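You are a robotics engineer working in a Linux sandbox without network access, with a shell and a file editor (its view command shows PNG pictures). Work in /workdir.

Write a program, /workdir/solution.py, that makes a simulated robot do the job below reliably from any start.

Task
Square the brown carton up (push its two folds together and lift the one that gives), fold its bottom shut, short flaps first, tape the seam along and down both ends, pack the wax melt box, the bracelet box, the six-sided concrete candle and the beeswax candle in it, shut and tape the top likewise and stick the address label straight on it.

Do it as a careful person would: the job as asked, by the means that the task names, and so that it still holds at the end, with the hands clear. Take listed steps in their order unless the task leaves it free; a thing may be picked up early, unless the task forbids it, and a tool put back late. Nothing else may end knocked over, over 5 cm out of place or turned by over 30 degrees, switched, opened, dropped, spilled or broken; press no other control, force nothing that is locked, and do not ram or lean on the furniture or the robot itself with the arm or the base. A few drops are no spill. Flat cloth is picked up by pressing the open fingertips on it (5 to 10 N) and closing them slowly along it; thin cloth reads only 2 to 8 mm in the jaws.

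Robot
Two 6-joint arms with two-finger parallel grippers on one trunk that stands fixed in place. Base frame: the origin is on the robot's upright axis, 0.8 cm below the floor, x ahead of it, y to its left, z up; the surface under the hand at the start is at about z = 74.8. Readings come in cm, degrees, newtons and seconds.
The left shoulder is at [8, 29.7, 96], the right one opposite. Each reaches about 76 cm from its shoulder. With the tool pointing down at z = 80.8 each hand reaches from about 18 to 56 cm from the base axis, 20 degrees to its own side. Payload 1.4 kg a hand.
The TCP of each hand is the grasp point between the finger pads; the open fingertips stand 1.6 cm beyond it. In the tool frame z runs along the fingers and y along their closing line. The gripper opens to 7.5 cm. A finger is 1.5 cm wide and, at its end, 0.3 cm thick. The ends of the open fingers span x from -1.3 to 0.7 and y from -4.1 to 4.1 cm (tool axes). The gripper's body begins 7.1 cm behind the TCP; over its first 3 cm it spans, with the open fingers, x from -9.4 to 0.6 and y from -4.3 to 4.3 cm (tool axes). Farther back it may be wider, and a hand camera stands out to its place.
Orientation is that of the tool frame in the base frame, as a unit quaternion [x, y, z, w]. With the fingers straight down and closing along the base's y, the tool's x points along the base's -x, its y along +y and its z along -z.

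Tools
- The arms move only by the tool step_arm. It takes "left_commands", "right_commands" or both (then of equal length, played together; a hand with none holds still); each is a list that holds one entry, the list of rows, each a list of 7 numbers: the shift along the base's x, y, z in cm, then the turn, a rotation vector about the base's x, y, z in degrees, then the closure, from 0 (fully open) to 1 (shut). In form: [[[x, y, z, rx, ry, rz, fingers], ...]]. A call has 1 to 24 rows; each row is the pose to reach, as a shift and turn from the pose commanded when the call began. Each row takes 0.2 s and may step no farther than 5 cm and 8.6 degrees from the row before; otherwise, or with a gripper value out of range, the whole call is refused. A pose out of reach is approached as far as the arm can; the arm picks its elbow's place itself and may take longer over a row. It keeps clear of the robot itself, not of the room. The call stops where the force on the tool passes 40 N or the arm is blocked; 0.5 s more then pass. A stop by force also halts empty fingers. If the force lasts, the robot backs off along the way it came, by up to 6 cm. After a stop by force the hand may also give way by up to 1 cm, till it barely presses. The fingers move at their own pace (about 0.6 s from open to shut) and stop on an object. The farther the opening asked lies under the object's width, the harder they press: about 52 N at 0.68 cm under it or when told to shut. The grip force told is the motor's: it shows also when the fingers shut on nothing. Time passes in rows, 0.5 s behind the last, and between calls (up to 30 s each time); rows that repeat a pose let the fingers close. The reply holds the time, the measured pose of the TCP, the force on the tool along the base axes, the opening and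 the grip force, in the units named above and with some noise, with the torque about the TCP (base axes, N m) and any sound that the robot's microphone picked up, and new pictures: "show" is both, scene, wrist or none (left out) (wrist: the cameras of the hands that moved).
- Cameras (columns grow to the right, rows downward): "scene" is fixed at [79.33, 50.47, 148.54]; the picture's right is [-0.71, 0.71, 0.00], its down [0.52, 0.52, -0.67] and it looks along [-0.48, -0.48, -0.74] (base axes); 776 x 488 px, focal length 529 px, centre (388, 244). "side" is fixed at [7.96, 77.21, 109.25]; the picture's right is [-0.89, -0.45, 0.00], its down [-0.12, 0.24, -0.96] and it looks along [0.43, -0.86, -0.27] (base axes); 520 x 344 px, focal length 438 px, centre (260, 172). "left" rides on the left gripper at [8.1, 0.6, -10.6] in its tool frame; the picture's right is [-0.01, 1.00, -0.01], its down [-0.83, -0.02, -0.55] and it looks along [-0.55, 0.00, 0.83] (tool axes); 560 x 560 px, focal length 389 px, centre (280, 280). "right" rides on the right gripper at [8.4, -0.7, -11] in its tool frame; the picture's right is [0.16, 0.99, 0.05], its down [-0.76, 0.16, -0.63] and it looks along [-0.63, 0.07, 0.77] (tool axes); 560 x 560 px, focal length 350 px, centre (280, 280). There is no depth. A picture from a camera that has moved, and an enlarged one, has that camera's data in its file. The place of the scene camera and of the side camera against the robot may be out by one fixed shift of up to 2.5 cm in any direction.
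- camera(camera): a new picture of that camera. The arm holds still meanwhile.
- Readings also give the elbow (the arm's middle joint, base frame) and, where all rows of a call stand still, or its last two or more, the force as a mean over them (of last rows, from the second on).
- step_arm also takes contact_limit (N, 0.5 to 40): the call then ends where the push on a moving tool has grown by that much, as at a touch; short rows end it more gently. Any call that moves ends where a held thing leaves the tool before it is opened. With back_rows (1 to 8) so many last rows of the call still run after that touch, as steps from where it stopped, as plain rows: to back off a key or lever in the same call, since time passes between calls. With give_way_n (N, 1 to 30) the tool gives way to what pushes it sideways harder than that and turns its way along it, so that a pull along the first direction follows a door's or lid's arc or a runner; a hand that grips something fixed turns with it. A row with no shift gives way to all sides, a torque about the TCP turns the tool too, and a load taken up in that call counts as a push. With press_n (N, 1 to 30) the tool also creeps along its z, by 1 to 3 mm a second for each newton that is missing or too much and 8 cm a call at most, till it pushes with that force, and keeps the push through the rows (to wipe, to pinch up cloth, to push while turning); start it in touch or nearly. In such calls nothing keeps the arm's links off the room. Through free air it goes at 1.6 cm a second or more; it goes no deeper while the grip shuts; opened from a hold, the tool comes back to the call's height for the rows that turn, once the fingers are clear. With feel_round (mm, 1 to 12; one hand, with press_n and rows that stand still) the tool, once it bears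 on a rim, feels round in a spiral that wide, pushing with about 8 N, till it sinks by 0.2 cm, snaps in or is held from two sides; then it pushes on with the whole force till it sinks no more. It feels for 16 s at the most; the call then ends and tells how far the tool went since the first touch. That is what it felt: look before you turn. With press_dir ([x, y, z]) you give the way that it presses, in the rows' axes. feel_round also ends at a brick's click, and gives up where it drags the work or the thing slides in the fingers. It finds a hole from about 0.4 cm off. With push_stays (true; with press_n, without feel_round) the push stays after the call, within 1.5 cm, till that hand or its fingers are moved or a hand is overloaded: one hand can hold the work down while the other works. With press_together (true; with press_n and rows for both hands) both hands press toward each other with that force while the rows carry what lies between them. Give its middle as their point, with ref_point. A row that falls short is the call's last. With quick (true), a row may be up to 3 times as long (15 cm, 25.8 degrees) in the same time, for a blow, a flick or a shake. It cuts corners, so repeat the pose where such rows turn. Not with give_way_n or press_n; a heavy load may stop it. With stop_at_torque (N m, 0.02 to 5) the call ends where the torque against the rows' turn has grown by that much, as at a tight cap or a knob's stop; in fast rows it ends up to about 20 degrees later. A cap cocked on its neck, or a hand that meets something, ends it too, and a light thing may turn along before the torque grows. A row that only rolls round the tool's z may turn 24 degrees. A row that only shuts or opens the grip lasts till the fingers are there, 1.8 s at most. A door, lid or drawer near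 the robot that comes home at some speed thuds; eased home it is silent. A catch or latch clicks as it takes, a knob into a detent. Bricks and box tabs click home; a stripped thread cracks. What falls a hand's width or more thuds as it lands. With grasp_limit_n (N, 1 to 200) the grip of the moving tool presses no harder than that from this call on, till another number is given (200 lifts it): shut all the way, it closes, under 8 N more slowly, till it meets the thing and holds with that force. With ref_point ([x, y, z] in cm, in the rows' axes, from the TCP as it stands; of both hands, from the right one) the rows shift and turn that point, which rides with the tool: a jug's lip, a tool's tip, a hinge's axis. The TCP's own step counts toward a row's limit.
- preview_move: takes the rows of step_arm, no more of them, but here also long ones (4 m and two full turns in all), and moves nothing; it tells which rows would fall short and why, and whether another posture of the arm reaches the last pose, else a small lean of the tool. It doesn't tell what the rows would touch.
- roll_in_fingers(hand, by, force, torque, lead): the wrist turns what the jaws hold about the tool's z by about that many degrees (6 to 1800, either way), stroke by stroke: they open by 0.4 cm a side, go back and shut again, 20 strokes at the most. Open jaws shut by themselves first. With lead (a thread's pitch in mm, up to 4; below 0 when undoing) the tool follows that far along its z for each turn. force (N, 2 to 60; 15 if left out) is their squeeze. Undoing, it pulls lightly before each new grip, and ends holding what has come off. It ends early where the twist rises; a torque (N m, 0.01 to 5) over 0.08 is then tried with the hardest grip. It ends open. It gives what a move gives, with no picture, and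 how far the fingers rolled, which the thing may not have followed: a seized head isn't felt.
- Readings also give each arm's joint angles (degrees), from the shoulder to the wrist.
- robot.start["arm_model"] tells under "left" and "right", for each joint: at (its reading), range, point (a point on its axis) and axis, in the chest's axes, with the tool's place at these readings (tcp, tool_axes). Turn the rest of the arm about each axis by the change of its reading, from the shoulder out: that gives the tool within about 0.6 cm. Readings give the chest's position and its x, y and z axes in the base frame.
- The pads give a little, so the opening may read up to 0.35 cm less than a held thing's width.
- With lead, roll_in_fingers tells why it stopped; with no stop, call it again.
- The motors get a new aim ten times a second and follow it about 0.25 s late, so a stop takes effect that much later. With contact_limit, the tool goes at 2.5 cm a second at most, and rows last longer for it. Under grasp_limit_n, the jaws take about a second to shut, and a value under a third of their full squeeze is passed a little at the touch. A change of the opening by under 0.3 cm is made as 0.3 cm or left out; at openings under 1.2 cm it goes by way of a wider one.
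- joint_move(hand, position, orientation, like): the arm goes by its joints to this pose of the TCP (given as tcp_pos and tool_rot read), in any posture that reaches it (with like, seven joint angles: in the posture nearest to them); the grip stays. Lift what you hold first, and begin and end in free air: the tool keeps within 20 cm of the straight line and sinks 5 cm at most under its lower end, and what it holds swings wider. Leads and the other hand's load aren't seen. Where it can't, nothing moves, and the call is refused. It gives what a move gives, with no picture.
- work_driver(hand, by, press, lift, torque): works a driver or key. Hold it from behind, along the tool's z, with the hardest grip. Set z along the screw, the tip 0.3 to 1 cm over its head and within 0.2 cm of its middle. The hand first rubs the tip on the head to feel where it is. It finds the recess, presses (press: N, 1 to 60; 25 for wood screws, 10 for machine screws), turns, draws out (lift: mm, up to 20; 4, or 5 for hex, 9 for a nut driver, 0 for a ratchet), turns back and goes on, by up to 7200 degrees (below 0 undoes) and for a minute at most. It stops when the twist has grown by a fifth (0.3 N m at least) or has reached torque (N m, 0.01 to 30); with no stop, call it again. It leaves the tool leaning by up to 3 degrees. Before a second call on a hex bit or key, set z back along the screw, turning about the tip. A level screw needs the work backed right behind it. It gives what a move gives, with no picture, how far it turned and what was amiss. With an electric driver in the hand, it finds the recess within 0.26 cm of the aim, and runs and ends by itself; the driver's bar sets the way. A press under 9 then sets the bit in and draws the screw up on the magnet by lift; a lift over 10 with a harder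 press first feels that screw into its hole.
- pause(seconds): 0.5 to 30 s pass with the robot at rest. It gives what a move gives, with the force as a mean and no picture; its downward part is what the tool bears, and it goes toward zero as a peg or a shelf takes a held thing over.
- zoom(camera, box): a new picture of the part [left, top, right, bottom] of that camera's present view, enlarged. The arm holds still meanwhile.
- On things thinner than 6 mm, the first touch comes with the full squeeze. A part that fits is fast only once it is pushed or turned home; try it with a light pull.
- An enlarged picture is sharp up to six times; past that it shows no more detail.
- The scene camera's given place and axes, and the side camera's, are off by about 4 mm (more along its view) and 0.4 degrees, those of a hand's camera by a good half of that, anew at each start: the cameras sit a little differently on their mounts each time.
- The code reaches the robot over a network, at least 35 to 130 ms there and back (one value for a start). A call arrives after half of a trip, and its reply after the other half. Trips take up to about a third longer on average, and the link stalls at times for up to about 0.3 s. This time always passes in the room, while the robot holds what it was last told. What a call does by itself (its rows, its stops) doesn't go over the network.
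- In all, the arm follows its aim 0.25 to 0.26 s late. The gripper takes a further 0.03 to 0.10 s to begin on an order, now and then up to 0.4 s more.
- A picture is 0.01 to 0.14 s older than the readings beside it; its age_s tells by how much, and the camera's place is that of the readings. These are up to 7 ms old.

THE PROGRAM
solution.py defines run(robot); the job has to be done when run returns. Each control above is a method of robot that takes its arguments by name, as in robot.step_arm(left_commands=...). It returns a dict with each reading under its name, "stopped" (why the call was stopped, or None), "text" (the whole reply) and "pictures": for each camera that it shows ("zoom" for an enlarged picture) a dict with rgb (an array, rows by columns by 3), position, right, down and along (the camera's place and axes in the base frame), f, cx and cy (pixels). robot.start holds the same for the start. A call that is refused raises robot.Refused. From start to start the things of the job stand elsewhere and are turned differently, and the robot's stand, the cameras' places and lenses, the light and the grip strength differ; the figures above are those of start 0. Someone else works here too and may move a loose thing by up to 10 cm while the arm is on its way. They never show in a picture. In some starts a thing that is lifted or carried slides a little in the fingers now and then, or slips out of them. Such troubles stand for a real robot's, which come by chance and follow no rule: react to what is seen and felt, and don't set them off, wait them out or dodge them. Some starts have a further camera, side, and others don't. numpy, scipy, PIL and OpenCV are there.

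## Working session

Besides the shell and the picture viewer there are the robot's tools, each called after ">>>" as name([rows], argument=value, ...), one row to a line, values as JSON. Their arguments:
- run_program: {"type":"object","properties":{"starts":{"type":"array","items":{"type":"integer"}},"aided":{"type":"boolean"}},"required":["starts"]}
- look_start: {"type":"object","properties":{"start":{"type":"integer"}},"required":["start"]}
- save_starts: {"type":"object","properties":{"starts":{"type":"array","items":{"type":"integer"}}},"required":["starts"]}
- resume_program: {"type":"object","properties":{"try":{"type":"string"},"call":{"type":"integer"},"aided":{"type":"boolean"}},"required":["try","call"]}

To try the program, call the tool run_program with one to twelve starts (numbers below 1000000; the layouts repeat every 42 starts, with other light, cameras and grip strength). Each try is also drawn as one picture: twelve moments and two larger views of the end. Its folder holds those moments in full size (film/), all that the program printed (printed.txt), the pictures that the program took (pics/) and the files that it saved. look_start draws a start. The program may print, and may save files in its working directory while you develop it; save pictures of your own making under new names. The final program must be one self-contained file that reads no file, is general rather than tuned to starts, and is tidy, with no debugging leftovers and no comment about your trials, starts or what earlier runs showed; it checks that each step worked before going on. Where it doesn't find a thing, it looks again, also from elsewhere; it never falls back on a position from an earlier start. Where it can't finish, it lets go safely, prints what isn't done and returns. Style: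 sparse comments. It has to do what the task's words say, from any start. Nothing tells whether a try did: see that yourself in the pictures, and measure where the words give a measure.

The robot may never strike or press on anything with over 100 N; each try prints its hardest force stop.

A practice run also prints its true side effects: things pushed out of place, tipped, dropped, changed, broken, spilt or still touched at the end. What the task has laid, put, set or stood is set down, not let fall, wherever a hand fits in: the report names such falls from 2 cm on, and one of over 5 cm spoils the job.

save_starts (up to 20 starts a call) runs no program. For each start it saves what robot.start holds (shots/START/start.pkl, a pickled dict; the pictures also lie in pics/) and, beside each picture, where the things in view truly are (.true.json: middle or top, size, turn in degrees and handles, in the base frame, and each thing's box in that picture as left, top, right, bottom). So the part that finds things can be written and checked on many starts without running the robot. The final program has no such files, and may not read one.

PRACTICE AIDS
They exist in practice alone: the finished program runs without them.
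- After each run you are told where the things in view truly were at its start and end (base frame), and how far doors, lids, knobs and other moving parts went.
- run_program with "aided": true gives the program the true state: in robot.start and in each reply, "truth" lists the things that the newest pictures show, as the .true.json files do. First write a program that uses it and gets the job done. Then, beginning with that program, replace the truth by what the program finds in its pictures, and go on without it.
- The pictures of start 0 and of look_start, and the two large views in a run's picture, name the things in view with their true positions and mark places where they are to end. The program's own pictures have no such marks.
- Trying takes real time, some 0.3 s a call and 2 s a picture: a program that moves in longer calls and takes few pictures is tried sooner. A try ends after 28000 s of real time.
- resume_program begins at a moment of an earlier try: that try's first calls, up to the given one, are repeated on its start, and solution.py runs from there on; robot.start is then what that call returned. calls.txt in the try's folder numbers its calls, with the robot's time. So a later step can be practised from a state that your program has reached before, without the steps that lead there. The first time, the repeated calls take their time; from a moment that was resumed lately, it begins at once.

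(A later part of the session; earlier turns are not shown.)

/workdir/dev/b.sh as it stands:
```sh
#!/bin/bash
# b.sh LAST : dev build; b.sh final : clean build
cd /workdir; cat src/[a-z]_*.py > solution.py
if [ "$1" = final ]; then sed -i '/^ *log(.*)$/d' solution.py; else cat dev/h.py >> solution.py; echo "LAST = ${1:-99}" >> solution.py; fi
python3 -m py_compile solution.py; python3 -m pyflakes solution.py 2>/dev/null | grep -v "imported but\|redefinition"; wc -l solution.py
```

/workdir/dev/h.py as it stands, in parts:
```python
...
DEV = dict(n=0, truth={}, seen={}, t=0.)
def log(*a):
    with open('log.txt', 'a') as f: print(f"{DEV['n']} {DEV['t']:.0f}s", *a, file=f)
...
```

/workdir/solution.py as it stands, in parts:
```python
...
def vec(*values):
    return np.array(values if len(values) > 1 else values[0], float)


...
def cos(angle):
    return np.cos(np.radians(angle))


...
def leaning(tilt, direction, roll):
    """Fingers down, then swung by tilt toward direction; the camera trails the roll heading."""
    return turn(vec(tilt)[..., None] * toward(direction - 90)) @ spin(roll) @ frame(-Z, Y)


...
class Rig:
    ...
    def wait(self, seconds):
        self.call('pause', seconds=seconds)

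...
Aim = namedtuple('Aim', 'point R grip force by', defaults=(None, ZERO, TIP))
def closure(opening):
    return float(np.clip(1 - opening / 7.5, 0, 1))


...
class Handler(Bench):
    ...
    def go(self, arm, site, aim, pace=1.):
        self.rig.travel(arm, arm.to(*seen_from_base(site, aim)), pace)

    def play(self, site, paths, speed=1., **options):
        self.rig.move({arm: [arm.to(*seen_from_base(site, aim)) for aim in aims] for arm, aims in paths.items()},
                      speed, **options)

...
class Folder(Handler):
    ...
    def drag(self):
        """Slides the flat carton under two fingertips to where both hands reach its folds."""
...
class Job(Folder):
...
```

>>> run_program(starts=[2,4,6,9,16], aided=true)

```text
start 2: the program ran to its end; ended at 197 s after 115 calls; force stops 1, the hardest at 42 N; side effects: parcel carton is still touched; parcel carton right is still touched; parcel carton back is still touched; picture: runs/058_start2/film.png
truly, at the start (base frame, cm): brown carton middle [47.5, 6.8, 74.3], turned -91.0 degrees; wax melt box middle [50.8, 45.7, 75.5], turned -172.0 degrees; brown carton inside top [42.8, 7.0, 82.0], turned -91.0 degrees; bracelet box middle [61.2, 30.7, 75.7], turned -45.0 degrees; six-sided concrete candle middle [49.0, 27.1, 76.3], turned 179.0 degrees; beeswax candle middle [38.6, 22.5, 78.0], turned 14.0 degrees; address label middle [51.1, -45.8, 81.6], turned -73.0 degrees; brown carton back bottom flap middle [38.0, -7.9, 75.2], turned to 0.0 degrees (shut 90.0, open 0.0); brown carton right bottom flap middle [38.3, -10.9, 74.6], turned to -0.0 degrees (shut 90.0, open 0.0); brown carton front bottom flap middle [38.4, 7.1, 74.3], turned to 0.0 degrees (shut 90.0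, open 0.0); brown carton left bottom flap middle [38.8, 10.1, 75.0], turned to 0.0 degrees (shut 90.0, open 0.0); brown carton back wall middle [47.1, -8.1, 75.2], turned to 178.0 degrees (shut 90.0, open 0.0); brown carton right wall middle [47.0, -11.2, 74.6], turned to 2.0 degrees (shut 90.0, open 0.0); brown carton left wall middle [47.6, 9.8, 75.0], turned to 2.0 degrees (shut 90.0, open 0.0); brown carton back top flap middle [56.3, -8.4, 75.2], turned to 0.0 degrees (shut 90.0, open 0.0); brown carton right top flap middle [55.8, -11.4, 74.6], turned to -0.0 degrees (shut 90.0, open 0.0)
truly, at the end (base frame, cm): brown carton middle [47.9, 9.8, 78.2], turned -91.0 degrees; wax melt box middle [50.8, 45.7, 75.5], turned -172.0 degrees; brown carton inside top [43.2, 12.8, 85.3], turned -91.0 degrees; bracelet box middle [60.2, 35.7, 75.7], turned -59.0 degrees; six-sided concrete candle middle [40.3, 25.9, 76.3], turned 180.0 degrees; beeswax candle middle [40.1, 35.9, 78.0], turned 45.0 degrees; address label middle [51.1, -45.8, 81.6], turned -73.0 degrees; brown carton right wall middle [47.5, -6.8, 85.1], turned to 2.0 degrees (shut 90.0, open 0.0); brown carton left wall middle [47.9, 12.9, 77.7], turned to 2.0 degrees (shut 90.0, open 0.0); brown carton back wall middle [47.5, -3.8, 84.6], turned to 178.0 degrees (shut 90.0, open 0.0); brown carton right bottom flap middle [38.7, -6.6, 85.1], turned to -0.0 degrees (shut 90.0, open 0.0); brown carton right top flap middle [56.2, -7.0, 85.1], turned to -0.0 degrees (shut 90.0, open 0.0); brown carton left top flap middle [56.7, 12.6, 77.7], turned to 0.0 degrees (shut 90.0, open 0.0); brown carton left bottom flap middle [39.2, 13.1, 77.7], turned to 0.0 degrees (shut 90.0, open 0.0); brown carton back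 bottom flap middle [38.4, -3.6, 84.6], turned to 0.0 degrees (shut 90.0, open 0.0); brown carton back top flap middle [56.7, -4.0, 84.6], turned to 0.0 degrees (shut 90.0, open 0.0)
truly, parts that move: brown carton back bottom flap turns from 90 (shut) to 0 (open) degrees: 0 at the start, 0 to 0 on the way, 0 at the end; brown carton right bottom flap turns from 90 (shut) to 0 (open) degrees: -0 at the start, -0 to -0 on the way, -0 at the end; brown carton front bottom flap turns from 90 (shut) to 0 (open) degrees: 0 at the start, 0 to 0 on the way, 0 at the end; brown carton left bottom flap turns from 90 (shut) to 0 (open) degrees: 0 at the start, 0 to 0 on the way, 0 at the end; brown carton back wall turns from 90 (shut) to 0 (open) degrees: 178 at the start, 178 to 178 on the way, 178 at the end; brown carton right wall turns from 90 (shut) to 0 (open) degrees: 2 at the start, 2 to 2 on the way, 2 at the end; brown carton left wall turns from 90 (shut) to 0 (open) degrees: 2 at the start, 2 to 2 on the way, 2 at the end; brown carton back top flap turns from 90 (shut) to 0 (open) degrees: 0 at the start, 0 to 0 on the way, 0 at the end
FAILED 2 square Failed('stopped in row 15 (right hand): the force on the tool passed its limit at 42 N (the readings are from after the stop); the commanded pose is now the measured one')
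cpu 28 s, 384 MB

start 4: the program ran to its end; ended at 206 s after 122 calls; force stops 0; side effects: none; picture: runs/058_start4/film.png
truly, at the start (base frame, cm): brown carton middle [32.8, -1.2, 73.5], turned -21.0 degrees; wax melt box middle [56.1, 17.3, 74.7], turned -142.0 degrees; brown carton inside top [31.2, -5.6, 81.2], turned -21.0 degrees; bracelet box middle [40.9, 39.7, 74.9], turned 81.0 degrees; six-sided concrete candle middle [35.9, 27.2, 75.6], turned 175.0 degrees; beeswax candle middle [43.7, 21.1, 77.4], turned -52.0 degrees; address label middle [58.9, -39.5, 80.9], turned -96.0 degrees; brown carton left bottom flap middle [26.9, -8.2, 74.2], turned to 0.0 degrees (shut 90.0, open 0.0); brown carton front bottom flap middle [29.6, -9.7, 73.5], turned to 0.0 degrees (shut 90.0, open 0.0); brown carton left wall middle [30.0, -0.1, 74.2], turned to 2.0 degrees (shut 90.0, open 0.0); brown carton left top flap middle [33.2, 8.1, 74.2], turned to 0.0 degrees (shut 90.0, open 0.0); brown carton back bottom flap middle [43.6, -15.0, 74.4], turned to 0.0 degrees (shut 90.0, open 0.0); brown carton front top flap middle [36.1, 7.4, 73.5], turned to 0.0 degrees (shut 90.0, open 0.0); brown carton back wall middle [46.8, -6.5, 74.4], turned to 178.0 degrees (shut 90.0, open 0.0); brown carton right bottom flap middle [46.5, -15.7, 73.8], turned to -0.0 degrees (shut 90.0, open 0.0); red tape gun middle [39.9, -28.6, 76.2], turned -52.0 degrees
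truly, at the end (base frame, cm): brown carton middle [40.1, 9.2, 73.5], turned -75.0 degrees; wax melt box middle [56.0, 38.0, 74.7], turned -90.0 degrees; brown carton inside top [35.6, 8.0, 81.2], turned -75.0 degrees; bracelet box middle [44.0, 43.8, 74.9], turned 90.0 degrees; six-sided concrete candle middle [35.9, 27.2, 75.6], turned 175.0 degrees; beeswax candle middle [34.2, 49.6, 77.4], turned -7.0 degrees; address label middle [58.9, -39.5, 80.9], turned -96.0 degrees; brown carton left wall middle [39.3, 12.2, 74.2], turned to 2.0 degrees (shut 90.0, open 0.0); brown carton left bottom flap middle [30.9, 9.8, 74.2], turned to 0.0 degrees (shut 90.0, open 0.0); brown carton front bottom flap middle [31.3, 6.8, 73.5], turned to 0.0 degrees (shut 90.0, open 0.0); brown carton left top flap middle [47.8, 14.5, 74.2], turned to 0.4 degrees (shut 90.0, open 0.0); brown carton front top flap middle [48.9, 11.7, 73.5], turned to -0.0 degrees (shut 90.0, open 0.0); red tape gun middle [39.9, -28.6, 76.2], turned -52.0 degrees; brown carton back wall middle [44.1, -5.2, 74.4], turned to 178.0 degrees (shut 90.0, open 0.0); brown carton back bottom flap middle [35.3, -7.6, 74.4], turned to 0.5 degrees (shut 90.0, open 0.0); brown carton back top flap middle [52.9, -2.8, 74.4], turned to 0.0 degrees (shut 90.0, open 0.0)
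truly, parts that move: brown carton left bottom flap turns from 90 (shut) to 0 (open) degrees: 0 at the start, 0 to 0 on the way, 0 at the end; brown carton front bottom flap turns from 90 (shut) to 0 (open) degrees: 0 at the start, 0 to 0 on the way, 0 at the end; brown carton left wall turns from 90 (shut) to 0 (open) degrees: 2 at the start, 2 to 2 on the way, 2 at the end; brown carton left top flap turns from 90 (shut) to 0 (open) degrees: 0 at the start, 0 to 0.4 on the way, 0.4 at the end; brown carton back bottom flap turns from 90 (shut) to 0 (open) degrees: 0 at the start, 0 to 0.5 on the way, 0.5 at the end; brown carton front top flap turns from 90 (shut) to 0 (open) degrees: 0 at the start, 0 to 0 on the way, -0 at the end; brown carton back wall turns from 90 (shut) to 0 (open) degrees: 178 at the start, 178 to 178 on the way, 178 at the end; brown carton right bottom flap turns from 90 (shut) to 0 (open) degrees: -0 at the start, -0.1 to -0 on the way, -0.1 at the end
FAILED 2 square Failed('the carton was not found')
cpu 41 s, 347 MB

start 6: the program ran to its end; ended at 172 s after 88 calls; force stops 0; side effects: parcel carton is still touched; parcel carton right is still touched; parcel carton back is still touched; picture: runs/058_start6/film.png
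truly, at the start (base frame, cm): brown carton middle [53.4, 17.7, 74.9], turned -100.0 degrees; wax melt box middle [59.7, 49.2, 76.1], turned -142.0 degrees; brown carton inside top [48.7, 18.5, 82.5], turned -100.0 degrees; bracelet box middle [45.2, 54.6, 76.3], turned -43.0 degrees; six-sided concrete candle middle [54.9, 34.6, 76.7], turned -73.0 degrees; beeswax candle middle [36.1, 41.5, 78.2], turned -71.0 degrees; address label middle [63.5, -34.0, 82.2], turned -105.0 degrees; brown carton back bottom flap middle [41.9, 4.5, 75.8], turned to 0.0 degrees (shut 90.0, open 0.0); brown carton back wall middle [50.9, 3.0, 75.8], turned to 178.0 degrees (shut 90.0, open 0.0); brown carton front bottom flap middle [44.4, 19.3, 74.9], turned to 0.0 degrees (shut 90.0, open 0.0); brown carton left bottom flap middle [45.3, 22.2, 75.5], turned to 0.0 degrees (shut 90.0, open 0.0); red tape gun middle [55.9, -17.5, 77.6], turned 45.0 degrees; brown carton back top flap middle [59.9, 1.4, 75.8], turned to 0.0 degrees (shut 90.0, open 0.0); brown carton left wall middle [53.9, 20.7, 75.5], turned to 2.0 degrees (shut 90.0, open 0.0)
truly, at the end (base frame, cm): brown carton middle [45.5, 7.6, 77.3], turned -85.0 degrees; wax melt box middle [59.7, 49.2, 76.1], turned -142.0 degrees; brown carton inside top [40.7, 9.0, 84.8], turned -85.0 degrees; bracelet box middle [45.2, 54.6, 76.3], turned -43.0 degrees; six-sided concrete candle middle [50.2, 39.6, 76.7], turned -60.0 degrees; beeswax candle middle [36.1, 41.5, 78.2], turned -71.0 degrees; address label middle [63.5, -34.0, 82.2], turned -105.0 degrees; brown carton right wall middle [46.9, -9.8, 81.7], turned to 2.0 degrees (shut 90.0, open 0.0); brown carton left wall middle [45.3, 10.7, 77.2], turned to 2.0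 degrees (shut 90.0, open 0.0); brown carton back wall middle [46.7, -6.7, 81.6], turned to 178.0 degrees (shut 90.0, open 0.0); brown carton right bottom flap middle [38.2, -10.5, 81.7], turned to -0.0 degrees (shut 90.0, open 0.0); brown carton right top flap middle [55.7, -9.1, 81.7], turned to -0.0 degrees (shut 90.0, open 0.0); brown carton left top flap middle [54.0, 11.4, 77.3], turned to 0.0 degrees (shut 90.0, open 0.0); brown carton left bottom flap middle [36.5, 9.9, 77.2], turned to 0.3 degrees (shut 90.0, open 0.0); brown carton back bottom flap middle [37.6, -7.5, 81.6], turned to 0.0 degrees (shut 90.0, open 0.0); brown carton back top flap middle [55.8, -6.0, 81.7], turned to 0.0 degrees (shut 90.0, open 0.0)
truly, parts that move: brown carton back bottom flap turns from 90 (shut) to 0 (open) degrees: 0 at the start, 0 to 0 on the way, 0 at the end; brown carton back wall turns from 90 (shut) to 0 (open) degrees: 178 at the start, 178 to 178 on the way, 178 at the end; brown carton front bottom flap turns from 90 (shut) to 0 (open) degrees: 0 at the start, 0 to 0 on the way, 0 at the end; brown carton left bottom flap turns from 90 (shut) to 0 (open) degrees: 0 at the start, 0 to 0.4 on the way, 0.3 at the end; brown carton back top flap turns from 90 (shut) to 0 (open) degrees: 0 at the start, 0 to 0 on the way, 0 at the end; brown carton left wall turns from 90 (shut) to 0 (open) degrees: 2 at the start, 2 to 2 on the way, 2 at the end; brown carton left top flap turns from 90 (shut) to 0 (open) degrees: 0 at the start, 0 to 0 on the way, 0 at the end; brown carton front top flap turns from 90 (shut) to 0 (open) degrees: 0 at the start, 0 to 0 on the way, 0 at the end
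FAILED 2 square Failed('stopped in row 3 (right hand): the held thing left the tool; the commanded pose is now the measured one')
cpu 21 s, 346 MB

start 9: the program ran to its end; ended at 192 s after 97 calls; force stops 1, the hardest at 40 N; side effects: parcel carton is still touched; parcel carton right is still touched; parcel carton back is still touched; picture: runs/058_start9/film.png
truly, at the start (base frame, cm): brown carton middle [43.0, 7.0, 74.9], turned -70.0 degrees; wax melt box middle [62.6, 1.8, 76.1], turned -70.0 degrees; brown carton inside top [38.5, 5.4, 82.6], turned -70.0 degrees; bracelet box middle [53.8, 33.3, 76.3], turned 1.0 degrees; six-sided concrete candle middle [37.2, 28.0, 76.9], turned -33.0 degrees; beeswax candle middle [49.3, 48.1, 78.5], turned -72.0 degrees; address label middle [59.9, -46.1, 82.2], turned -49.0 degrees; brown carton back bottom flap middle [39.5, -10.2, 75.8], turned to 0.0 degrees (shut 90.0, open 0.0); brown carton front bottom flap middle [34.4, 3.9, 74.9], turned to 0.0 degrees (shut 90.0, open 0.0); brown carton left bottom flap middle [33.7, 6.8, 75.5], turned to 0.0 degrees (shut 90.0, open 0.0); brown carton right bottom flap middle [40.9, -12.9, 75.1], turned to -0.0 degrees (shut 90.0, open 0.0); brown carton back wall middle [48.1, -7.1, 75.8], turned to 178.0 degrees (shut 90.0, open 0.0); brown carton left wall middle [41.9, 9.8, 75.5], turned to 2.0 degrees (shut 90.0, open 0.0); red tape gun middle [50.5, -25.9, 77.6], turned 37.0 degrees; brown carton back top flap middle [56.7, -4.0, 75.8], turned to 0.0 degrees (shut 90.0, open 0.0); brown carton front top flap middle [51.6, 10.1, 74.9], turned to 0.0 degrees (shut 90.0, open 0.0)
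truly, at the end (base frame, cm): brown carton middle [44.3, 13.7, 78.7], turned -94.0 degrees; wax melt box middle [57.9, 32.4, 76.1], turned -75.0 degrees; brown carton inside top [39.7, 16.7, 85.8], turned -94.0 degrees; bracelet box middle [38.2, 45.9, 76.3], turned -45.0 degrees; six-sided concrete candle middle [37.2, 28.0, 76.9], turned -33.0 degrees; beeswax candle middle [49.3, 48.1, 78.5], turned -72.0 degrees; address label middle [59.9, -46.1, 82.2], turned -49.0 degrees; brown carton right wall middle [43.0, -3.0, 85.4], turned to 2.0 degrees (shut 90.0, open 0.0); brown carton left wall middle [44.5, 16.7, 78.2], turned to 2.0 degrees (shut 90.0, open 0.0); brown carton back wall middle [43.2, 0.0, 84.9], turned to 178.0 degrees (shut 90.0, open 0.0); brown carton right bottom flap middle [34.3, -2.4, 85.3], turned to -0.0 degrees (shut 90.0, open 0.0); brown carton right top flap middle [51.7, -3.6, 85.4], turned to -0.0 degrees (shut 90.0, open 0.0); brown carton left bottom flap middle [35.8, 17.3, 78.2], turned to 0.0 degrees (shut 90.0, open 0.0); brown carton left top flap middle [53.2, 16.1, 78.3], turned to 0.0 degrees (shut 90.0, open 0.0); brown carton back bottom flap middle [34.1, 0.7, 84.8], turned to 0.0 degrees (shut 90.0, open 0.0); brown carton back top flap middle [52.3, -0.6, 85.0], turned to 0.5 degrees (shut 90.0, open 0.0)
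truly, parts that move: brown carton back bottom flap turns from 90 (shut) to 0 (open) degrees: 0 at the start, 0 to 0 on the way, 0 at the end; brown carton front bottom flap turns from 90 (shut) to 0 (open) degrees: 0 at the start, 0 to 0.2 on the way, 0.2 at the end; brown carton left bottom flap turns from 90 (shut) to 0 (open) degrees: 0 at the start, 0 to 0 on the way, 0 at the end; brown carton right bottom flap turns from 90 (shut) to 0 (open) degrees: -0 at the start, -0 to -0 on the way, -0 at the end; brown carton back wall turns from 90 (shut) to 0 (open) degrees: 178 at the start, 178 to 178 on the way, 178 at the end; brown carton left wall turns from 90 (shut) to 0 (open) degrees: 2 at the start, 2 to 2 on the way, 2 at the end; brown carton back top flap turns from 90 (shut) to 0 (open) degrees: 0 at the start, 0 to 0.5 on the way, 0.5 at the end; brown carton front top flap turns from 90 (shut) to 0 (open) degrees: 0 at the start, 0 to 0 on the way, 0 at the end
FAILED 2 square Failed('stopped in row 16 (right hand): the force on the tool passed its limit at 40 N (the readings are from after the stop); the commanded pose is now the measured one')
cpu 25 s, 346 MB

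start 16: the program ran to its end; ended at 480 s after 216 calls; force stops 0; side effects: none; picture: runs/058_start16/film.png
truly, at the start (base frame, cm): brown carton middle [41.2, 3.6, 74.6], turned -76.0 degrees; wax melt box middle [61.0, 28.3, 75.7], turned 59.0 degrees; brown carton inside top [36.6, 2.5, 82.3], turned -76.0 degrees; bracelet box middle [49.5, 22.1, 75.9], turned 44.0 degrees; six-sided concrete candle middle [64.8, 11.0, 76.6], turned -177.0 degrees; beeswax candle middle [49.9, 37.3, 78.3], turned 85.0 degrees; address label middle [68.3, -40.2, 81.9], turned -98.0 degrees; brown carton front bottom flap middle [32.3, 1.4, 74.6], turned to 0.0 degrees (shut 90.0, open 0.0); brown carton back bottom flap middle [35.8, -13.1, 75.5], turned to 0.0 degrees (shut 90.0, open 0.0); brown carton left bottom flap middle [32.0, 4.4, 75.3], turned to 0.0 degrees (shut 90.0, open 0.0); brown carton right bottom flap middle [36.9, -16.0, 74.9], turned to -0.0 degrees (shut 90.0, open 0.0); brown carton left wall middle [40.5, 6.5, 75.3], turned to 2.0 degrees (shut 90.0, open 0.0); brown carton back wall middle [44.7, -11.0, 75.5], turned to 178.0 degrees (shut 90.0, open 0.0); brown carton right wall middle [45.4, -13.9, 74.9], turned to 2.0 degrees (shut 90.0, open 0.0); brown carton left top flap middle [49.0, 8.6, 75.3], turned to 0.0 degrees (shut 90.0, open 0.0); brown carton front top flap middle [50.1, 5.7, 74.6], turned to 0.0 degrees (shut 90.0, open 0.0)
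truly, at the end (base frame, cm): brown carton middle [45.5, 10.0, 74.6], turned -90.0 degrees; wax melt box middle [61.0, 28.3, 75.7], turned 59.0 degrees; brown carton inside top [40.8, 10.0, 82.3], turned -90.0 degrees; bracelet box middle [55.1, 42.2, 75.9], turned 105.0 degrees; six-sided concrete candle middle [38.9, 31.9, 76.6], turned 167.0 degrees; beeswax candle middle [45.2, 40.3, 78.3], turned 86.0 degrees; address label middle [68.3, -40.2, 81.9], turned -98.0 degrees; brown carton left bottom flap middle [36.8, 13.0, 75.3], turned to 0.1 degrees (shut 90.0, open 0.0); brown carton left wall middle [45.5, 13.0, 75.3], turned to 2.0 degrees (shut 90.0, open 0.0); brown carton front bottom flap middle [36.4, 10.0, 74.6], turned to 0.1 degrees (shut 90.0, open 0.0); brown carton back bottom flap middle [36.4, -5.0, 75.5], turned to 0.2 degrees (shut 90.0, open 0.0); brown carton back wall middle [45.5, -5.0, 75.5], turned to 178.0 degrees (shut 90.0, open 0.0); brown carton right bottom flap middle [36.7, -8.0, 74.9], turned to 0.1 degrees (shut 90.0, open 0.0); brown carton right wall middle [45.5, -8.1, 74.9], turned to 2.0 degrees (shut 90.0, open 0.0); brown carton left top flap middle [54.3, 12.9, 75.3], turned to 0.1 degrees (shut 90.0, open 0.0); brown carton front top flap middle [54.7, 9.9, 74.6], turned to 0.0 degrees (shut 90.0, open 0.0)
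truly, parts that move: brown carton front bottom flap turns from 90 (shut) to 0 (open) degrees: 0 at the start, 0 to 0.1 on the way, 0.1 at the end; brown carton back bottom flap turns from 90 (shut) to 0 (open) degrees: 0 at the start, 0 to 0.2 on the way, 0.2 at the end; brown carton left bottom flap turns from 90 (shut) to 0 (open) degrees: 0 at the start, 0 to 0.1 on the way, 0.1 at the end; brown carton right bottom flap turns from 90 (shut) to 0 (open) degrees: -0 at the start, -0 to 0.1 on the way, 0.1 at the end; brown carton left wall turns from 90 (shut) to 0 (open) degrees: 2 at the start, 2 to 2 on the way, 2 at the end; brown carton back wall turns from 90 (shut) to 0 (open) degrees: 178 at the start, 178 to 178 on the way, 178 at the end; brown carton right wall turns from 90 (shut) to 0 (open) degrees: 2 at the start, 2 to 2 on the way, 2 at the end; brown carton left top flap turns from 90 (shut) to 0 (open) degrees: 0 at the start, 0 to 0.1 on the way, 0.1 at the end
FAILED 2 square Failed('the carton does not stay square')
cpu 48 s, 347 MB
```

```bash
cd /workdir; f(){ sed 's/ B[-0-9,]* T[-0-9,]*//; s/<[a-z_]*//'; }; grep -A99 "== 2" runs/058_start2/log.txt | grep -v "^  \|look\|stand_by" | f | cut -c1-190; echo; grep "see car\|drag<" runs/058_start4/log.txt | f | cut -c1-190; echo;  grep "squeeze\|see car" runs/058_start16/log.txt | f | head -9| cut -c1-190; grep -h "see [^c]\|see con\|coax" runs/058_start{2,6,9}/log.txt | sed 's/\[[^]]*\] ERR//' | cut -d' ' -f4- | cut -c1-60 | paste -sd';'
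```

```text
105 174s == 2 square
107 176s see carton 0.56 [ 47.56   6.85  73.85 -91.75   2.1 ] ERR[ 0.1  0.1 -0.3] -1
108 179s   go:1033 L[47.7 19.2 78. ] F[-8  1  2] w0.00 m28  C[47.5, 6.8, 74.3] y-91 t0 w2/- 
109 183s   go:1033 R[ 46.7 -20.8  78.8] F[-8  1  3] w2.19 m35  C[47.5, 6.8, 74.3] y-91 t0 w2/178 
110 185s   play:1036 L[47.9 19.2 74.2] F[-9  0  1] w0.00 m40 R[ 46.5 -19.1  74.4] F[-1  0  2] w2.19 m44  C[47.5, 6.8, 74.3] y-91 t0 w2/178 
111 187s   play:1036 L[47.9 17.2 74.3] F[-9  5  2] w0.00 m41 R[ 46.4 -17.3  74.4] F[ 5 -7  4] w2.21 m45  C[47.7, 6.7, 74.4] y-92 t1 w2/178 
112 190s   play:1036 L[47.8 16.7 74.2] F[-9 21  3] w0.00 m40 R[ 46.5 -16.6  75.6] F[ -2 -23  -1] w2.35 m40  C[47.7, 6.8, 74.5] y-92 t1 w2/178 
113 192s   play:1036 L[47.9 17.  74.1] F[-9 13  2] w0.00 m42 R[ 46.6 -16.9  76.4] F[  4 -12  -2] w2.27 m43  C[47.8, 6.8, 74.8] y-92 t3 w2/178 
114 194s   play:1036 L[48.  17.5 74. ] F[-5  6  2] w0.00 m42 R[ 46.9 -15.8  80.5] F[  7 -10  -1] w2.24 m39  C[47.9, 7.2, 76.2] y-91 t10 w2/178 
115 197s   play:1036 !!STOP stopped in row 15 (right hand): the force on the tool passed its limit at 42 N (the readings are from after the stop); the commanded pose is now the measured one 
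115 197s Traceback (most recent call last):
>.Failed: stopped in row 15 (right hand): the force on the tool passed its limit at 42 N (the readings are from after the stop); the commanded pose is now the measured one


78 140s see carton 0.57 [ 32.44  -1.24  73.53 -21.36   2.1 ] ERR[-0.4 -0.   0.2] -0
82 149s   drag:1261 L[35.   5.2 74.5] F[-1  0  6] w0.00 m47 R[ 43.5 -13.   74.7] F[-2  0  9] w0.00 m49  C[32.8, -1.2, 73.6] y-21 t1 w2/178 
83 154s   drag:1266 L[47.1 11.1 74.4] F[-6  2  5] w0.00 m38 R[36.7 -6.3 74.8] F[ 5 -1  8] w0.00 m46  C[40.1, 9.2, 73.5] y-75 t0 w2/178 
89 162s see carton 0.26 [41.89 -7.95 73.53 12.92  2.1 ] ERR[  1.8 -17.2   0.2] -2

89 156s see carton 0.59 [ 39.8    3.5   74.64 -76.76   2.1 ] ERR[-1.4 -0.1  0.2] -1
100 176s see carton 0.65 [ 44.72   7.6   74.64 -96.04   2.1 ] ERR(old)[-1.4 -0.3  0.2] -1
111 196s see carton 0.63 [ 44.01   8.32  74.64 -90.82   2.1 ] ERR[-1.3 -0.1  0.2] -1
114 203s   play:1036 L[44.2 20.6 75. ] F[0 0 3] w0.00 m46 R[ 43.3 -17.6  75.1] F[-3 -1  3] w2.20 m55  C[45.3, 8.4, 74.6] y-90 t0 w2/178 
115 205s   play:1036 L[44.1 17.7 75.5] F[2 0 1] w0.00 m47 R[ 43.5 -14.7  75.9] F[-2 -1  2] w2.20 m51  C[45.3, 9.8, 74.6] y-90 t0 w2/178 
116 209s   play:1036 L[43.7 13.8 77.8] F[1 2 1] w0.00 m41 R[ 43.2 -10.7  79.4] F[-1  0 -2] w2.20 m40  C[45.4, 9.9, 74.6] y-90 t0 w2/178 
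117 210s   play:1036 L[43.9 15.2 76.8] F[-7  0  3] w0.00 m46 R[ 43.4 -11.9  79.8] F[ 6  2 -2] w2.20 m44  C[45.4, 9.9, 74.6] y-90 t0 w2/178 
118 212s   play:1036 L[44.1 17.5 75.5] F[-2  0  1] w0.00 m47 R[ 43.4 -12.3  82.6] F[ 6  0 -3] w2.20 m43  C[45.4, 9.9, 74.6] y-90 t0 w2/178 
119 217s   play:1036 L[44.1 18.5 75.2] F[-7 -2  3] w0.00 m36 R[43.6  1.1 89.5] F[-10  -4   0] w2.20 m43  C[45.4, 9.9, 74.6] y-90 t0 w2/178 
beeswax candle 0.6 [-0.6  0.2 -0.4] -14 k0.96;beeswax candle 0.6 [-0.4  0.  -0.4] -14 k0.96;beeswax candle 0.66 [-0.4  0.1 -0.4] -14 k0.96;concrete candle 0.74 [-0.2  0.2 -0.3] -1 k0.99;concrete candle 0.71 [-0.2  0.3 -0.3] -0 k0.99;concrete candle 0.73 [-0.2  0.2 -0.3] -0 k0.99;bracelet box 0.74 [-0.2  0.4 -0.3] -0 k0.98;bracelet box 0.8 [-0.1  0.5 -0.3] -0 k0.98;bracelet box 0.8 [-0.1  0.4 -0.3] -0 k0.98;tape gun 0.68 [-0.1 -0.1 -0.3] -0;tape gun 0.6 [-0.2 -0.1 -0.3] -0;tape gun 0.65 [-0.1 -0.1 -0.3] -0;concrete candle 0.69 [-0.3  0.5 -0.5] -1 k1.00;concrete candle 0.67 [-0.2  0.3 -0.5] 0 k1.00;concrete candle 0.73 [-0.2  0.4 -0.5] -0 k1.00;tape gun 0.68 [-0.2 -0.2 -0.5] -1;tape gun 0.59 [-0.1  0.1 -0.5] -1;tape gun 0.65 [-0.2 -0.  -0.5] -1;bracelet box 0.73 [-0.3 -0.1 -0.2] 0 k0.98;bracelet box 0.8 [-0.2 -0.1 -0.2] -1 k0.98;bracelet box 0.81 [-0.2 -0.1 -0.2] -0 k0.98;wax melt box 0.78 [-0.1 -0.1 -0.1] 1 k0.99;wax melt box 0.81 [-0.2 -0.  -0.1] -0 k0.99;wax melt box 0.82 [-0.2 -0.  -0.1] 0 k0.99;tape gun 0.67 [-0.4 -0.4 -0.1] -0;tape gun 0.57 [-0.5 -0.4 -0.1] -1;tape gun 0.64 [-0.5 -0.4 -0.1] -1
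```

```bash
cd /workdir && grep -H "gave" runs/0[0-4]*/printed.txt | cut -c1-200; for r in runs/00[2-9]* runs/01[0-2]*; do echo "$r $(wc -l < $r/printed.txt)"; done | paste -sd' '; for f in e2 e3 e4; do echo "# $f"; cut -c1-220 dev/$f.py | head -24; done
```

```text
runs/020_start0/printed.txt:20 gave 25 [41.4, -2.3, 77.2] -97.0 6 w 2.0 B [0, 0, 0, 0] T [0, '-', 0, 0] F [-8.  2.  1.] [-2.  0. -3.]
runs/022_start0/printed.txt:29 gave 25 [45.0, 8.9, 75.6] -89.0 2 w 2.0 B [0, 0, 0, 0] T [0, '-', 0, 0] F [-4. 19. -0.] [  8. -18.  -1.]
runs/002_start8 12 runs/003_start8 9 runs/004_start11 29 runs/005_start1 46 runs/006_start1 21 runs/007_start1 22 runs/008_start1 59 runs/009_start14 38 runs/010_start14 35 runs/011_start14 36 runs/012_start14 21
# e2
def run(robot):
    b=Bot(robot)
    T=b.truth; C=T['brown carton']; c=A(C['centre']); zt=C['foot_top_z'][0]
    u=A(np.cos(np.radians(C['yaw'])),np.sin(np.radians(C['yaw'])),0); a=np.cross(Z,u)
    c[2]=zt
    Rt=lambda t: frame(-Z*np.cos(np.radians(t))+u*np.sin(np.radians(t)),-u)
    RL=Rt(30);RR=Rt(-25)
    b.go(right=(pl(c+u*27+10*Z,RR),RR,1),left=(pl(c-u*12+10*Z,RL),RL,1))
    def st(F): print(F,wall(b),b.truth['brown carton']['centre'],b.truth['brown carton']['tilt'],(tip(b,'left')-c).round(1),(tip(b,'right')-c).round(1),rv(b.R('left')@RL.T)[0].round(),rv(b.R('right')@RR.T)[0].round(),b.l
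    for hl,hr in ((0,.7),(0,.4),(-.1,.1)):
        c=A(b.truth['brown carton']['centre']);c[2]=zt
        b.go(left=(pl(c-u*12.5+1.5*Z,RL),RL,None),right=(pl(c+u*27.5+1.5*Z,RR),RR,None),v=1,hold=2)
        servo(b,{'left':(c-u*11.3+hl*Z,RL,1),'right':(c+u*26.2+hr*Z,RR,1)})
        for F,lift in ((0,0),(4,0),(7,0),(7,1.5),(10,1.5),(13,1.5),(16,1.5),(19,1.5),(22,1.5),(25,1.5)):
            b.go(left=(*loaded('left',c-u*10.6+(hl+lift*.2)*Z,RL,u*F),1),right=(*loaded('right',c+u*25.6+(lift+hr)*Z,RR,-u*F),1),v=.6,hold=2)
            st(F)
            if wall(b)>4: break
        if wall(b)>4: break
        b.go(left=(pl(c-u*10.7,RL),RL,None),right=(pl(c+u*25.7+.3*Z,RR),RR,None),v=1,hold=2)
    def arc(th,F):
        d=u*cs(th)+Z*sn(th); g=unit(21*u+15*d)
        b.go(left=(*loaded('left',c-u*10.6+hl*Z,RL,u*F),1),right=(*loaded('right',c+u*10.5+15*d+.2*Z,RR,-g*F),1),v=1,hold=2); st((th,F))
    for th,F in ((14,F*.7),(22,8),(35,5),(50,4),(65,3),(80,3),(90,3)): arc(th,F)
    snap(b,'s1',c+u*7+5*Z)
# e3
def run(robot):
    b=resume(robot,'011',21)
    T=b.truth; C=T['brown carton']; c=A(C['centre']); zt=C['foot_top_z'][0]
    u=A(np.cos(np.radians(C['yaw'])),np.sin(np.radians(C['yaw'])),0); a=np.cross(Z,u)
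    c[2]=74.6; hl=0
    Rt=lambda t: frame(-Z*np.cos(np.radians(t))+u*np.sin(np.radians(t)),-u)
    RL=Rt(58);RR=Rt(-35)
    def st(F): print(b.n,F,wall(b),b.truth['brown carton']['centre'],b.truth['brown carton']['tilt'],(tip(b,'right')-c).round(1),b.last['right_contact_force'])
    P=lambda th: c+u*10.5+13*(u*cs(th)+Z*sn(th))+.6*(u*sn(th)-Z*cs(th))+.35*Z
    b.go(right=(pl(P(80),RR),RR,1),left=(pl(c-u*10.9,RL),RL,1),v=.5,hold=2); st('on wall')
    for th in (100,110,120,126,132):
        w=wall(b)
        b.go(right=[(pl(P(t),RR),RR,1) for t in np.linspace(w-4,th,8)],v=1.5,hold=2); st(th)
        t=th
        for i in range(8):
            w=wall(b); t-=9
            b.go(right=(pl(P(t),RR),RR,1),v=.7,hold=2); st(f'    back {t}')
            if w-wall(b)<1: break
# e4
def run(robot):
    b=Bot(robot)
    G=b.truth['red tape gun']; g=A(G['centre']); print(G)
    pics={}
    b.go(right=(A(22,-45,100),None,0),left=(A(25,40,100),None,0))
    pics['s']=b.zoom_at('scene',g,20,'gs')
    pics['d']=b.zoom_at('side',g,20,'gd')
    ax=A(cs(G['yaw']),sn(G['yaw']),0)
    for i,(t,off) in enumerate(((37,-8),(37,4))):
        R=frame(-Z*cs(t)+ax*sn(t),np.cross(Z,ax))
        cam=g+ax*off+Z*30
        p=cam-R@A(8.4,-.7,-11)
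        print(ik('right',p,R))
        b.go(right=(p,R,0),hold=3)
        pics[i]=b.pic('right',f'gr{i}')
    print(b.truth['red tape gun'])
    pickle.dump(pics,open('pics.pkl','wb'))
```

```bash
cd /workdir && for r in 009 011; do echo "# $r"; cut -c1-130 runs/${r}*/printed.txt | grep -v "^ \|^t" | head -16; done; for r in 023 024 029; do echo "# $r"; cut -c1-150 runs/${r}*/printed.txt | head -5; done; sed -n 2,6p runs/022*/printed.txt | cut -c1-150; ls view | head -30
```

```text
# 009
{'left': [(-75.85, 2.2), (-75.67, 2.8), (-75.39, 3.3), (-75.11, 2.0), (-74.89, 2.7), (-74.59, 2.0), (-74.42, 3.0), (-74.34, 10.0)]
-0.13984240392519098 0.05886146664945613
12  t=15.9 C[35.3, 4.8, 74.8] y-86.0 t0 bbfk=0 btfk=0 bwk=178 fbf=0 ftf=0 lbf=0 ltf=0 lw=2 rtf=-0
STOPPED stopped in row 3 (left hand): the force on the tool passed its limit at 48 N (the readings are from after the stop); the c
27 s6 t=29.8 C[35.4, 4.7, 74.9] y-86.0 t0 bbfk=0 btfk=0 bwk=178 fbf=0 ftf=0 lbf=0 ltf=0 lw=2 rtf=-0
28  t=31.9 C[35.4, 4.6, 74.8] y-86.0 t0 bbfk=0 btfk=0 bwk=178 fbf=0 ftf=0 lbf=0 ltf=0 lw=2 rtf=-0
STOPPED stopped in row 3 (left hand): the force on the tool passed its limit at 43 N (the readings are from after the stop); the c
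43 s3 t=45.8 C[35.4, 4.6, 74.8] y-85.0 t0 bbfk=0 btfk=0 bwk=178 fbf=0 ftf=0 lbf=0 ltf=0 lw=2 rtf=-0
44  t=47.8 C[35.5, 4.2, 74.8] y-85.0 t0 bbfk=0 btfk=0 bwk=178 fbf=0 ftf=0 lbf=0 ltf=0 lw=2 rtf=-0
STOPPED stopped in row 3 (left hand): the force on the tool passed its limit at 48 N (the readings are from after the stop); the c
57 s1 t=59.4 C[35.9, 4.6, 74.8] y-86.0 t0 bbfk=0 btfk=0 bwk=178 fbf=0 ftf=0 lbf=0 ltf=0 lw=2 rtf=0
# 011
0 2.0 [35.3, 4.8, 74.8] 0 [-0.9 10.7 -0. ] [  1.6 -25.8   0.7] 0.0 -0.0 [1.8, 0.4, 0.2] [3.2, -1.5, -1.4]
4 2.0 [35.4, 4.7, 74.8] 0 [-0.8 10.4  0. ] [  1.5 -25.5   0.7] -0.0 0.0 [-1.7, 3.1, 0.8] [1.2, -2.6, -0.4]
7 2.0 [35.5, 4.7, 74.8] 0 [-0.8 10.3  0.1] [  1.6 -25.4   0.8] -0.0 0.0 [-1.7, 5.5, -0.8] [-0.6, -5.9, 0.4]
7 2.0 [35.6, 4.7, 75.2] 2 [-0.7 10.3  0.2] [  1.7 -25.3   2. ] -0.0 1.0 [1.7, 5.5, -4.8] [1.2, -6.1, -3.9]
10 2.0 [35.6, 4.7, 75.3] 2 [-0.6 10.3  0.3] [  1.7 -25.3   2.1] -1.0 1.0 [-1.5, 7.1, -5.5] [2.4, -8.1, -3.9]
13 2.0 [35.7, 4.7, 75.4] 2 [-0.5 10.3  0.3] [  1.6 -25.2   2.2] -1.0 1.0 [-0.3, 8.7, -4.1] [5.3, -10.9, -2.9]
16 8.6 [35.7, 4.7, 75.0] 1 [-0.5 10.2  0.5] [  1.7 -25.1   2.3] -1.0 1.0 [4.6, 12.1, -4.7] [-2.3, -14.0, 0.0]
(14, 11.2) 11.2 [35.6, 4.8, 75.0] 1 [-0.7 10.4  0.2] [  1.7 -24.9   3.5] -1.0 1.0 [-0.6, 10.7, -0.8] [1.9, -12.0, -2.3]
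(22, 8) 11.2 [35.6, 5.0, 75.4] 4 [-0.7 10.6 -0. ] [  1.8 -24.5   5.5] 0.0 0.0 [2.6, 8.4, -0.3] [0.9, -10.0, -1.9]
(35, 5) 11.3 [35.6, 5.2, 76.2] 8 [-0.8 10.8 -0.1] [  1.8 -23.9   8. ] 1.0 -3.0 [-4.7, 7.0, 4.3] [1.1, -9.9, -1.6]
(50, 4) 46.4 [35.6, 5.1, 74.8] 0 [-0.7 10.9 -0.1] [  1.5 -20.5  11. ] 1.0 -1.0 [0.0, 4.9, 1.3] [0.8, -5.4, -1.5]
(65, 3) 62.7 [35.6, 5.1, 74.8] 0 [-0.7 11.  -0.2] [  1.3 -17.2  13.5] 1.0 -1.0 [-3.9, 3.1, 1.6] [1.8, -4.2, -1.1]
(80, 3) 80.8 [35.5, 5.0, 74.9] 1 [-0.7 10.9 -0.1] [  0.9 -13.   15. ] 1.0 0.0 [-4.6, 3.5, 1.6] [-6.3, -4.4, -0.5]
(90, 3) 91.1 [35.4, 4.9, 74.9] 1 [-0.7 10.8 -0.1] [  0.4 -10.6  15.2] 1.0 0.0 [-4.4, 2.8, 0.8] [-6.1, -5.7, -0.5]
21 s1 t=30.7 C[35.4, 4.9, 74.9] y-87.0 t1 bbfk=0 bwk=89 fbf=0 lbf=0 ltf=0 lw=91 rbf=-0 rtf=-0 rw=91
CALL 21
# 023
40 press [45.3, 8.8, 75.0] -86.0 0 w 90.3 B [0, 0, 0, 0] T [1, 0, 0, -1] F [-2. 11.  5.] [ -1. -10.   5.]
     [44.4 19.6 82.6] [45.9 -1.9 83.4] [-1.56, 9.34, 3.09] [-0.82, -10.34, 5.42]
41 0 [44.7, 8.2, 80.1] -88.0 29 w 122.1 B [0, 1, 1, 0] T [1, 0, 1, -1] F [ 1.  1. -4.] [-1. -3. -4.]
     [43.4 17.8 87.2] [44.3 -0.9 87.5] [0.17, 3.37, -3.94] [-0.58, -4.27, -4.74]
42 1 [45.7, 8.7, 83.4] -94.0 54 w 135.0 B [1, 1, 1, 0] T [1, 0, 1, -1] F [ 0. 10.  1.] [-1. -9. -3.]
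# 024
35  [44.9, 9.0, 75.0] -87.0 0 w 74.5 B [0, 0, 0, 0] T [1, '-', 0, -1] F [-6. -4.  2.] [10.  2.  1.]
37 !! left hand out of reach, approached as far as the arm can row 12 (row 12: the arm would meet the robot's body; short by 1.3 cm and 3.0 degrees)
37 !! right hand out of reach, approached as far as the arm can row 12 (row 12: the arm would meet the robot's body; short by 1.5 cm and 3.0 degrees)
37 pre l p [25.89 18.56 86.45] e [-1.89  2.2   3.51] er [ 0.5 10.9  2.1] F [ 0.3 -0.1  2.5] w 5.29 0.0 q [ 58. -14. 154.  19. 139.  42.]
37 pre r p [26.43 -7.05 85.89] e [-2.45 -2.43  2.95] er [-4.  12.8  5.2] F [-2.7 -4.8 21.5] w 5.29 0.0 q [ 60.  -8. 153.  -5. 122.  48.]
# 029
32 held 0 [44.6, 9.2, 76.1] -89.0 6 w 135.0 B [0, 0, 0, 0] T [4, '-', 0, -1] F [-2.  7. 14.] [  3. -10.  16.]
33 free [44.5, 9.0, 76.0] -89.0 5 w 75.8 B [0, 0, 0, 0] T [1, '-', 0, -1] F [-3.  4. 14.] [ 5.  3. -1.]
34 later [44.5, 8.8, 76.0] -89.0 6 w 75.7 B [0, 0, 0, 0] T [1, '-', 0, -1] F [-1.  2. 14.] [ 5.  2. -1.]
IK!  right [36. 68. 28. 68. 70. 39.] -1
35 held 0 [44.9, 8.7, 76.2] -88.0 6 w 135.0 B [0, 0, 1, 0] T [5, '-', 0, -2] F [-0.  4. 11.] [ -2. -14.  18.]
14 dragged [45.0, 8.9, 75.0] -90.0 0 w 2.0 B [0, 0, 0, 0] T [0, '-', 0, 0] F [ 1.  1. -3.] [ 1.  0. -3.]
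29 gave 25 [45.0, 8.9, 75.6] -89.0 2 w 2.0 B [0, 0, 0, 0] T [0, '-', 0, 0] F [-4. 19. -0.] [  8. -18.  -1.]
31 arc [44.5, 10.1, 75.0] -88.0 0 w 85.1 B [0, 0, 0, 0] T [0, '-', 0, 0] F [ 2. 10.  4.] [-10.  -6.   3.]
IK!  right [36. 68. 28. 68. 70. 39.] -1
32 arc [44.6, 9.2, 76.1] -89.0 6 w 135.0 B [0, 0, 0, 0] T [4, '-', 0, -1] F [-2.  7. 15.] [  3. -10.  16.]
a.png
b.png
```

```bash
cd /workdir && sed -i 's|cat dev/h.py >> solution.py;|cat dev/h.py $2 >> solution.py;|' dev/b.sh && cat > dev/x1.py <<'E'
def square(self):
    carton, L, R = self.carton, self.left, self.right
    def wall(): return max(DEV['truth']['brown carton left wall']['now'] if DEV['seen']['brown carton left wall'] == DEV['n'] else 0, 180 - DEV['truth']['brown carton back wall']['now'] if DEV['seen']['brown carton back wall'] == DEV['n'] else 0)
    self.drag(); off = carton.x[:2] - DEV['truth']['brown carton']['centre'][:2]
    def aim(side, tilt, w, out, z, F, down):
        return Aim(vec(7.5 - side * (18 + out), 0, z), leaning(tilt, 90 - 90 * side, 90), closure(w), vec(side * F, 0, -down), vec(-.3, side * (w / 2 + .3), 1.6))
    first = True
    for tl, tr, wr in ((35, 30, 1.25), (35, 30, 0), (35, 30, 1.55), (35, 30, .9), (25, 30, 1.25), (45, 30, 1.25), (35, 8, 0), (25, 8, 0), (45, 8, 0)):
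        C = DEV['truth']['brown carton']; carton.x[:2] = C['centre'][:2] + off; carton.x[3] = C['yaw']
        gl, gr = .6 * cos(tl), (wr + .6) * cos(tr)
        def both(out, z, zr, F, dl, dr, v=.7): self.play(carton.x, {L: [aim(1, tl, 0, out + gl, z, F, dl)], R: [aim(-1, tr, wr, out + gr, zr, F, dr)]}, v, rest=2)
        if first: self.go(L, carton.x, aim(1, tl, 0, 2, 4, 0, 0)); self.go(R, carton.x, aim(-1, tr, wr, 3, 4, 0, 0)); first = False
        both(1.3, 3, 3, 0, 0, 0, 3); both(1.3, 0, 0, 0, 4, 4); both(0, 0, 0, 3, 4, 4); both(0, 0, 0, 10, 4, 3); o = []
        for F in (10, 14, 18, 22, 27):
            both(0, 0, 1.5, F, 3, 0); o.append(wall())
            if wall() > 3.5: break
        log('TRIAL', tl, tr, wr, o, L.force, R.force)
        both(0, 0, .2, 2, 0, 0); both(1.3, 3, 3, 0, 0, 0, 2)
        if o[-1] > 3.5:
            self.play(carton.x, {L: [aim(1, 10, 0, -15, 4, 0, 0), aim(1, 10, 0, -15, 1.2, 0, 4)]}, 2); self.rig.wait(8)
            self.play(carton.x, {L: [aim(1, 10, 0, -15, 4, 0, 0)]}, 2); log('FLAT', wall())
Job.square = square
E
dev/b.sh 2 dev/x1.py; ls runs/058_start2/ck*
```

```text
1449 solution.py
runs/058_start2/ck_1_58_95.80_38.25.pkl
runs/058_start2/ck_2_105_173.50_27.10.pkl
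```

>>> resume_program(try="058_start2", call=105, aided=true)

```text
start 2: the program ran to its end; ended at 403 s after 111 calls; force stops 0; side effects: none; picture: runs/059_start2/film.png
truly, at the start (base frame, cm): brown carton middle [47.5, 6.8, 74.3], turned -91.0 degrees; wax melt box middle [50.8, 45.7, 75.5], turned -172.0 degrees; brown carton inside top [42.8, 7.0, 82.0], turned -91.0 degrees; bracelet box middle [61.2, 30.7, 75.7], turned -45.0 degrees; six-sided concrete candle middle [49.0, 27.1, 76.3], turned 179.0 degrees; beeswax candle middle [38.6, 22.5, 78.0], turned 14.0 degrees; address label middle [51.1, -45.8, 81.6], turned -73.0 degrees; brown carton back bottom flap middle [38.0, -7.9, 75.2], turned to 0.0 degrees (shut 90.0, open 0.0); brown carton right bottom flap middle [38.3, -10.9, 74.6], turned to -0.0 degrees (shut 90.0, open 0.0); brown carton front bottom flap middle [38.4, 7.1, 74.3], turned to 0.0 degrees (shut 90.0, open 0.0); brown carton left bottom flap middle [38.8, 10.1, 75.0], turned to 0.0 degrees (shut 90.0, open 0.0); brown carton back wall middle [47.1, -8.1, 75.2], turned to 178.0 degrees (shut 90.0, open 0.0); brown carton right wall middle [47.0, -11.2, 74.6], turned to 2.0 degrees (shut 90.0, open 0.0); brown carton left wall middle [47.6, 9.8, 75.0], turned to 2.0 degrees (shut 90.0, open 0.0); brown carton back top flap middle [56.3, -8.4, 75.2], turned to 0.0 degrees (shut 90.0, open 0.0); brown carton right top flap middle [55.8, -11.4, 74.6], turned to -0.0 degrees (shut 90.0, open 0.0)
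truly, at the end (base frame, cm): brown carton middle [48.9, 7.5, 74.3], turned -94.0 degrees; wax melt box middle [50.8, 45.7, 75.5], turned -172.0 degrees; brown carton inside top [44.2, 7.8, 82.0], turned -94.0 degrees; bracelet box middle [60.2, 35.7, 75.7], turned -59.0 degrees; six-sided concrete candle middle [40.3, 25.9, 76.3], turned 180.0 degrees; beeswax candle middle [40.1, 35.9, 78.0], turned 45.0 degrees; address label middle [51.1, -45.8, 81.6], turned -73.0 degrees; brown carton right wall middle [47.8, -10.5, 74.6], turned to 2.0 degrees (shut 90.0, open 0.0); brown carton left wall middle [49.1, 10.5, 75.0], turned to 2.0 degrees (shut 90.0, open 0.0); brown carton back wall middle [48.0, -7.5, 75.2], turned to 178.0 degrees (shut 90.0, open 0.0); brown carton right bottom flap middle [39.1, -9.9, 74.6], turned to 0.1 degrees (shut 90.0, open 0.0); brown carton right top flap middle [56.5, -11.0, 74.6], turned to -0.0 degrees (shut 90.0, open 0.0); brown carton left bottom flap middle [40.3, 11.0, 75.0], turned to 0.1 degrees (shut 90.0, open 0.0); brown carton left top flap middle [57.8, 10.0, 75.0], turned to 0.1 degrees (shut 90.0, open 0.0); brown carton back bottom flap middle [38.9, -6.9, 75.2], turned to 0.1 degrees (shut 90.0, open 0.0); brown carton back top flap middle [57.1, -8.0, 75.2], turned to 0.1 degrees (shut 90.0, open 0.0)
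truly, parts that move: brown carton back bottom flap turns from 90 (shut) to 0 (open) degrees: 0 at the start, 0 to 0.1 on the way, 0.1 at the end; brown carton right bottom flap turns from 90 (shut) to 0 (open) degrees: -0 at the start, -0 to 0.1 on the way, 0.1 at the end; brown carton front bottom flap turns from 90 (shut) to 0 (open) degrees: 0 at the start, 0 to 0.2 on the way, 0.1 at the end; brown carton left bottom flap turns from 90 (shut) to 0 (open) degrees: 0 at the start, 0 to 0.1 on the way, 0.1 at the end; brown carton back wall turns from 90 (shut) to 0 (open) degrees: 178 at the start, 172.3 to 178 on the way, 178 at the end; brown carton right wall turns from 90 (shut) to 0 (open) degrees: 2 at the start, 2 to 7.7 on the way, 2 at the end; brown carton left wall turns from 90 (shut) to 0 (open) degrees: 2 at the start, 2 to 7.7 on the way, 2 at the end; brown carton back top flap turns from 90 (shut) to 0 (open) degrees: 0 at the start, 0 to 0.1 on the way, 0.1 at the end
cpu 2 s, 207 MB
```

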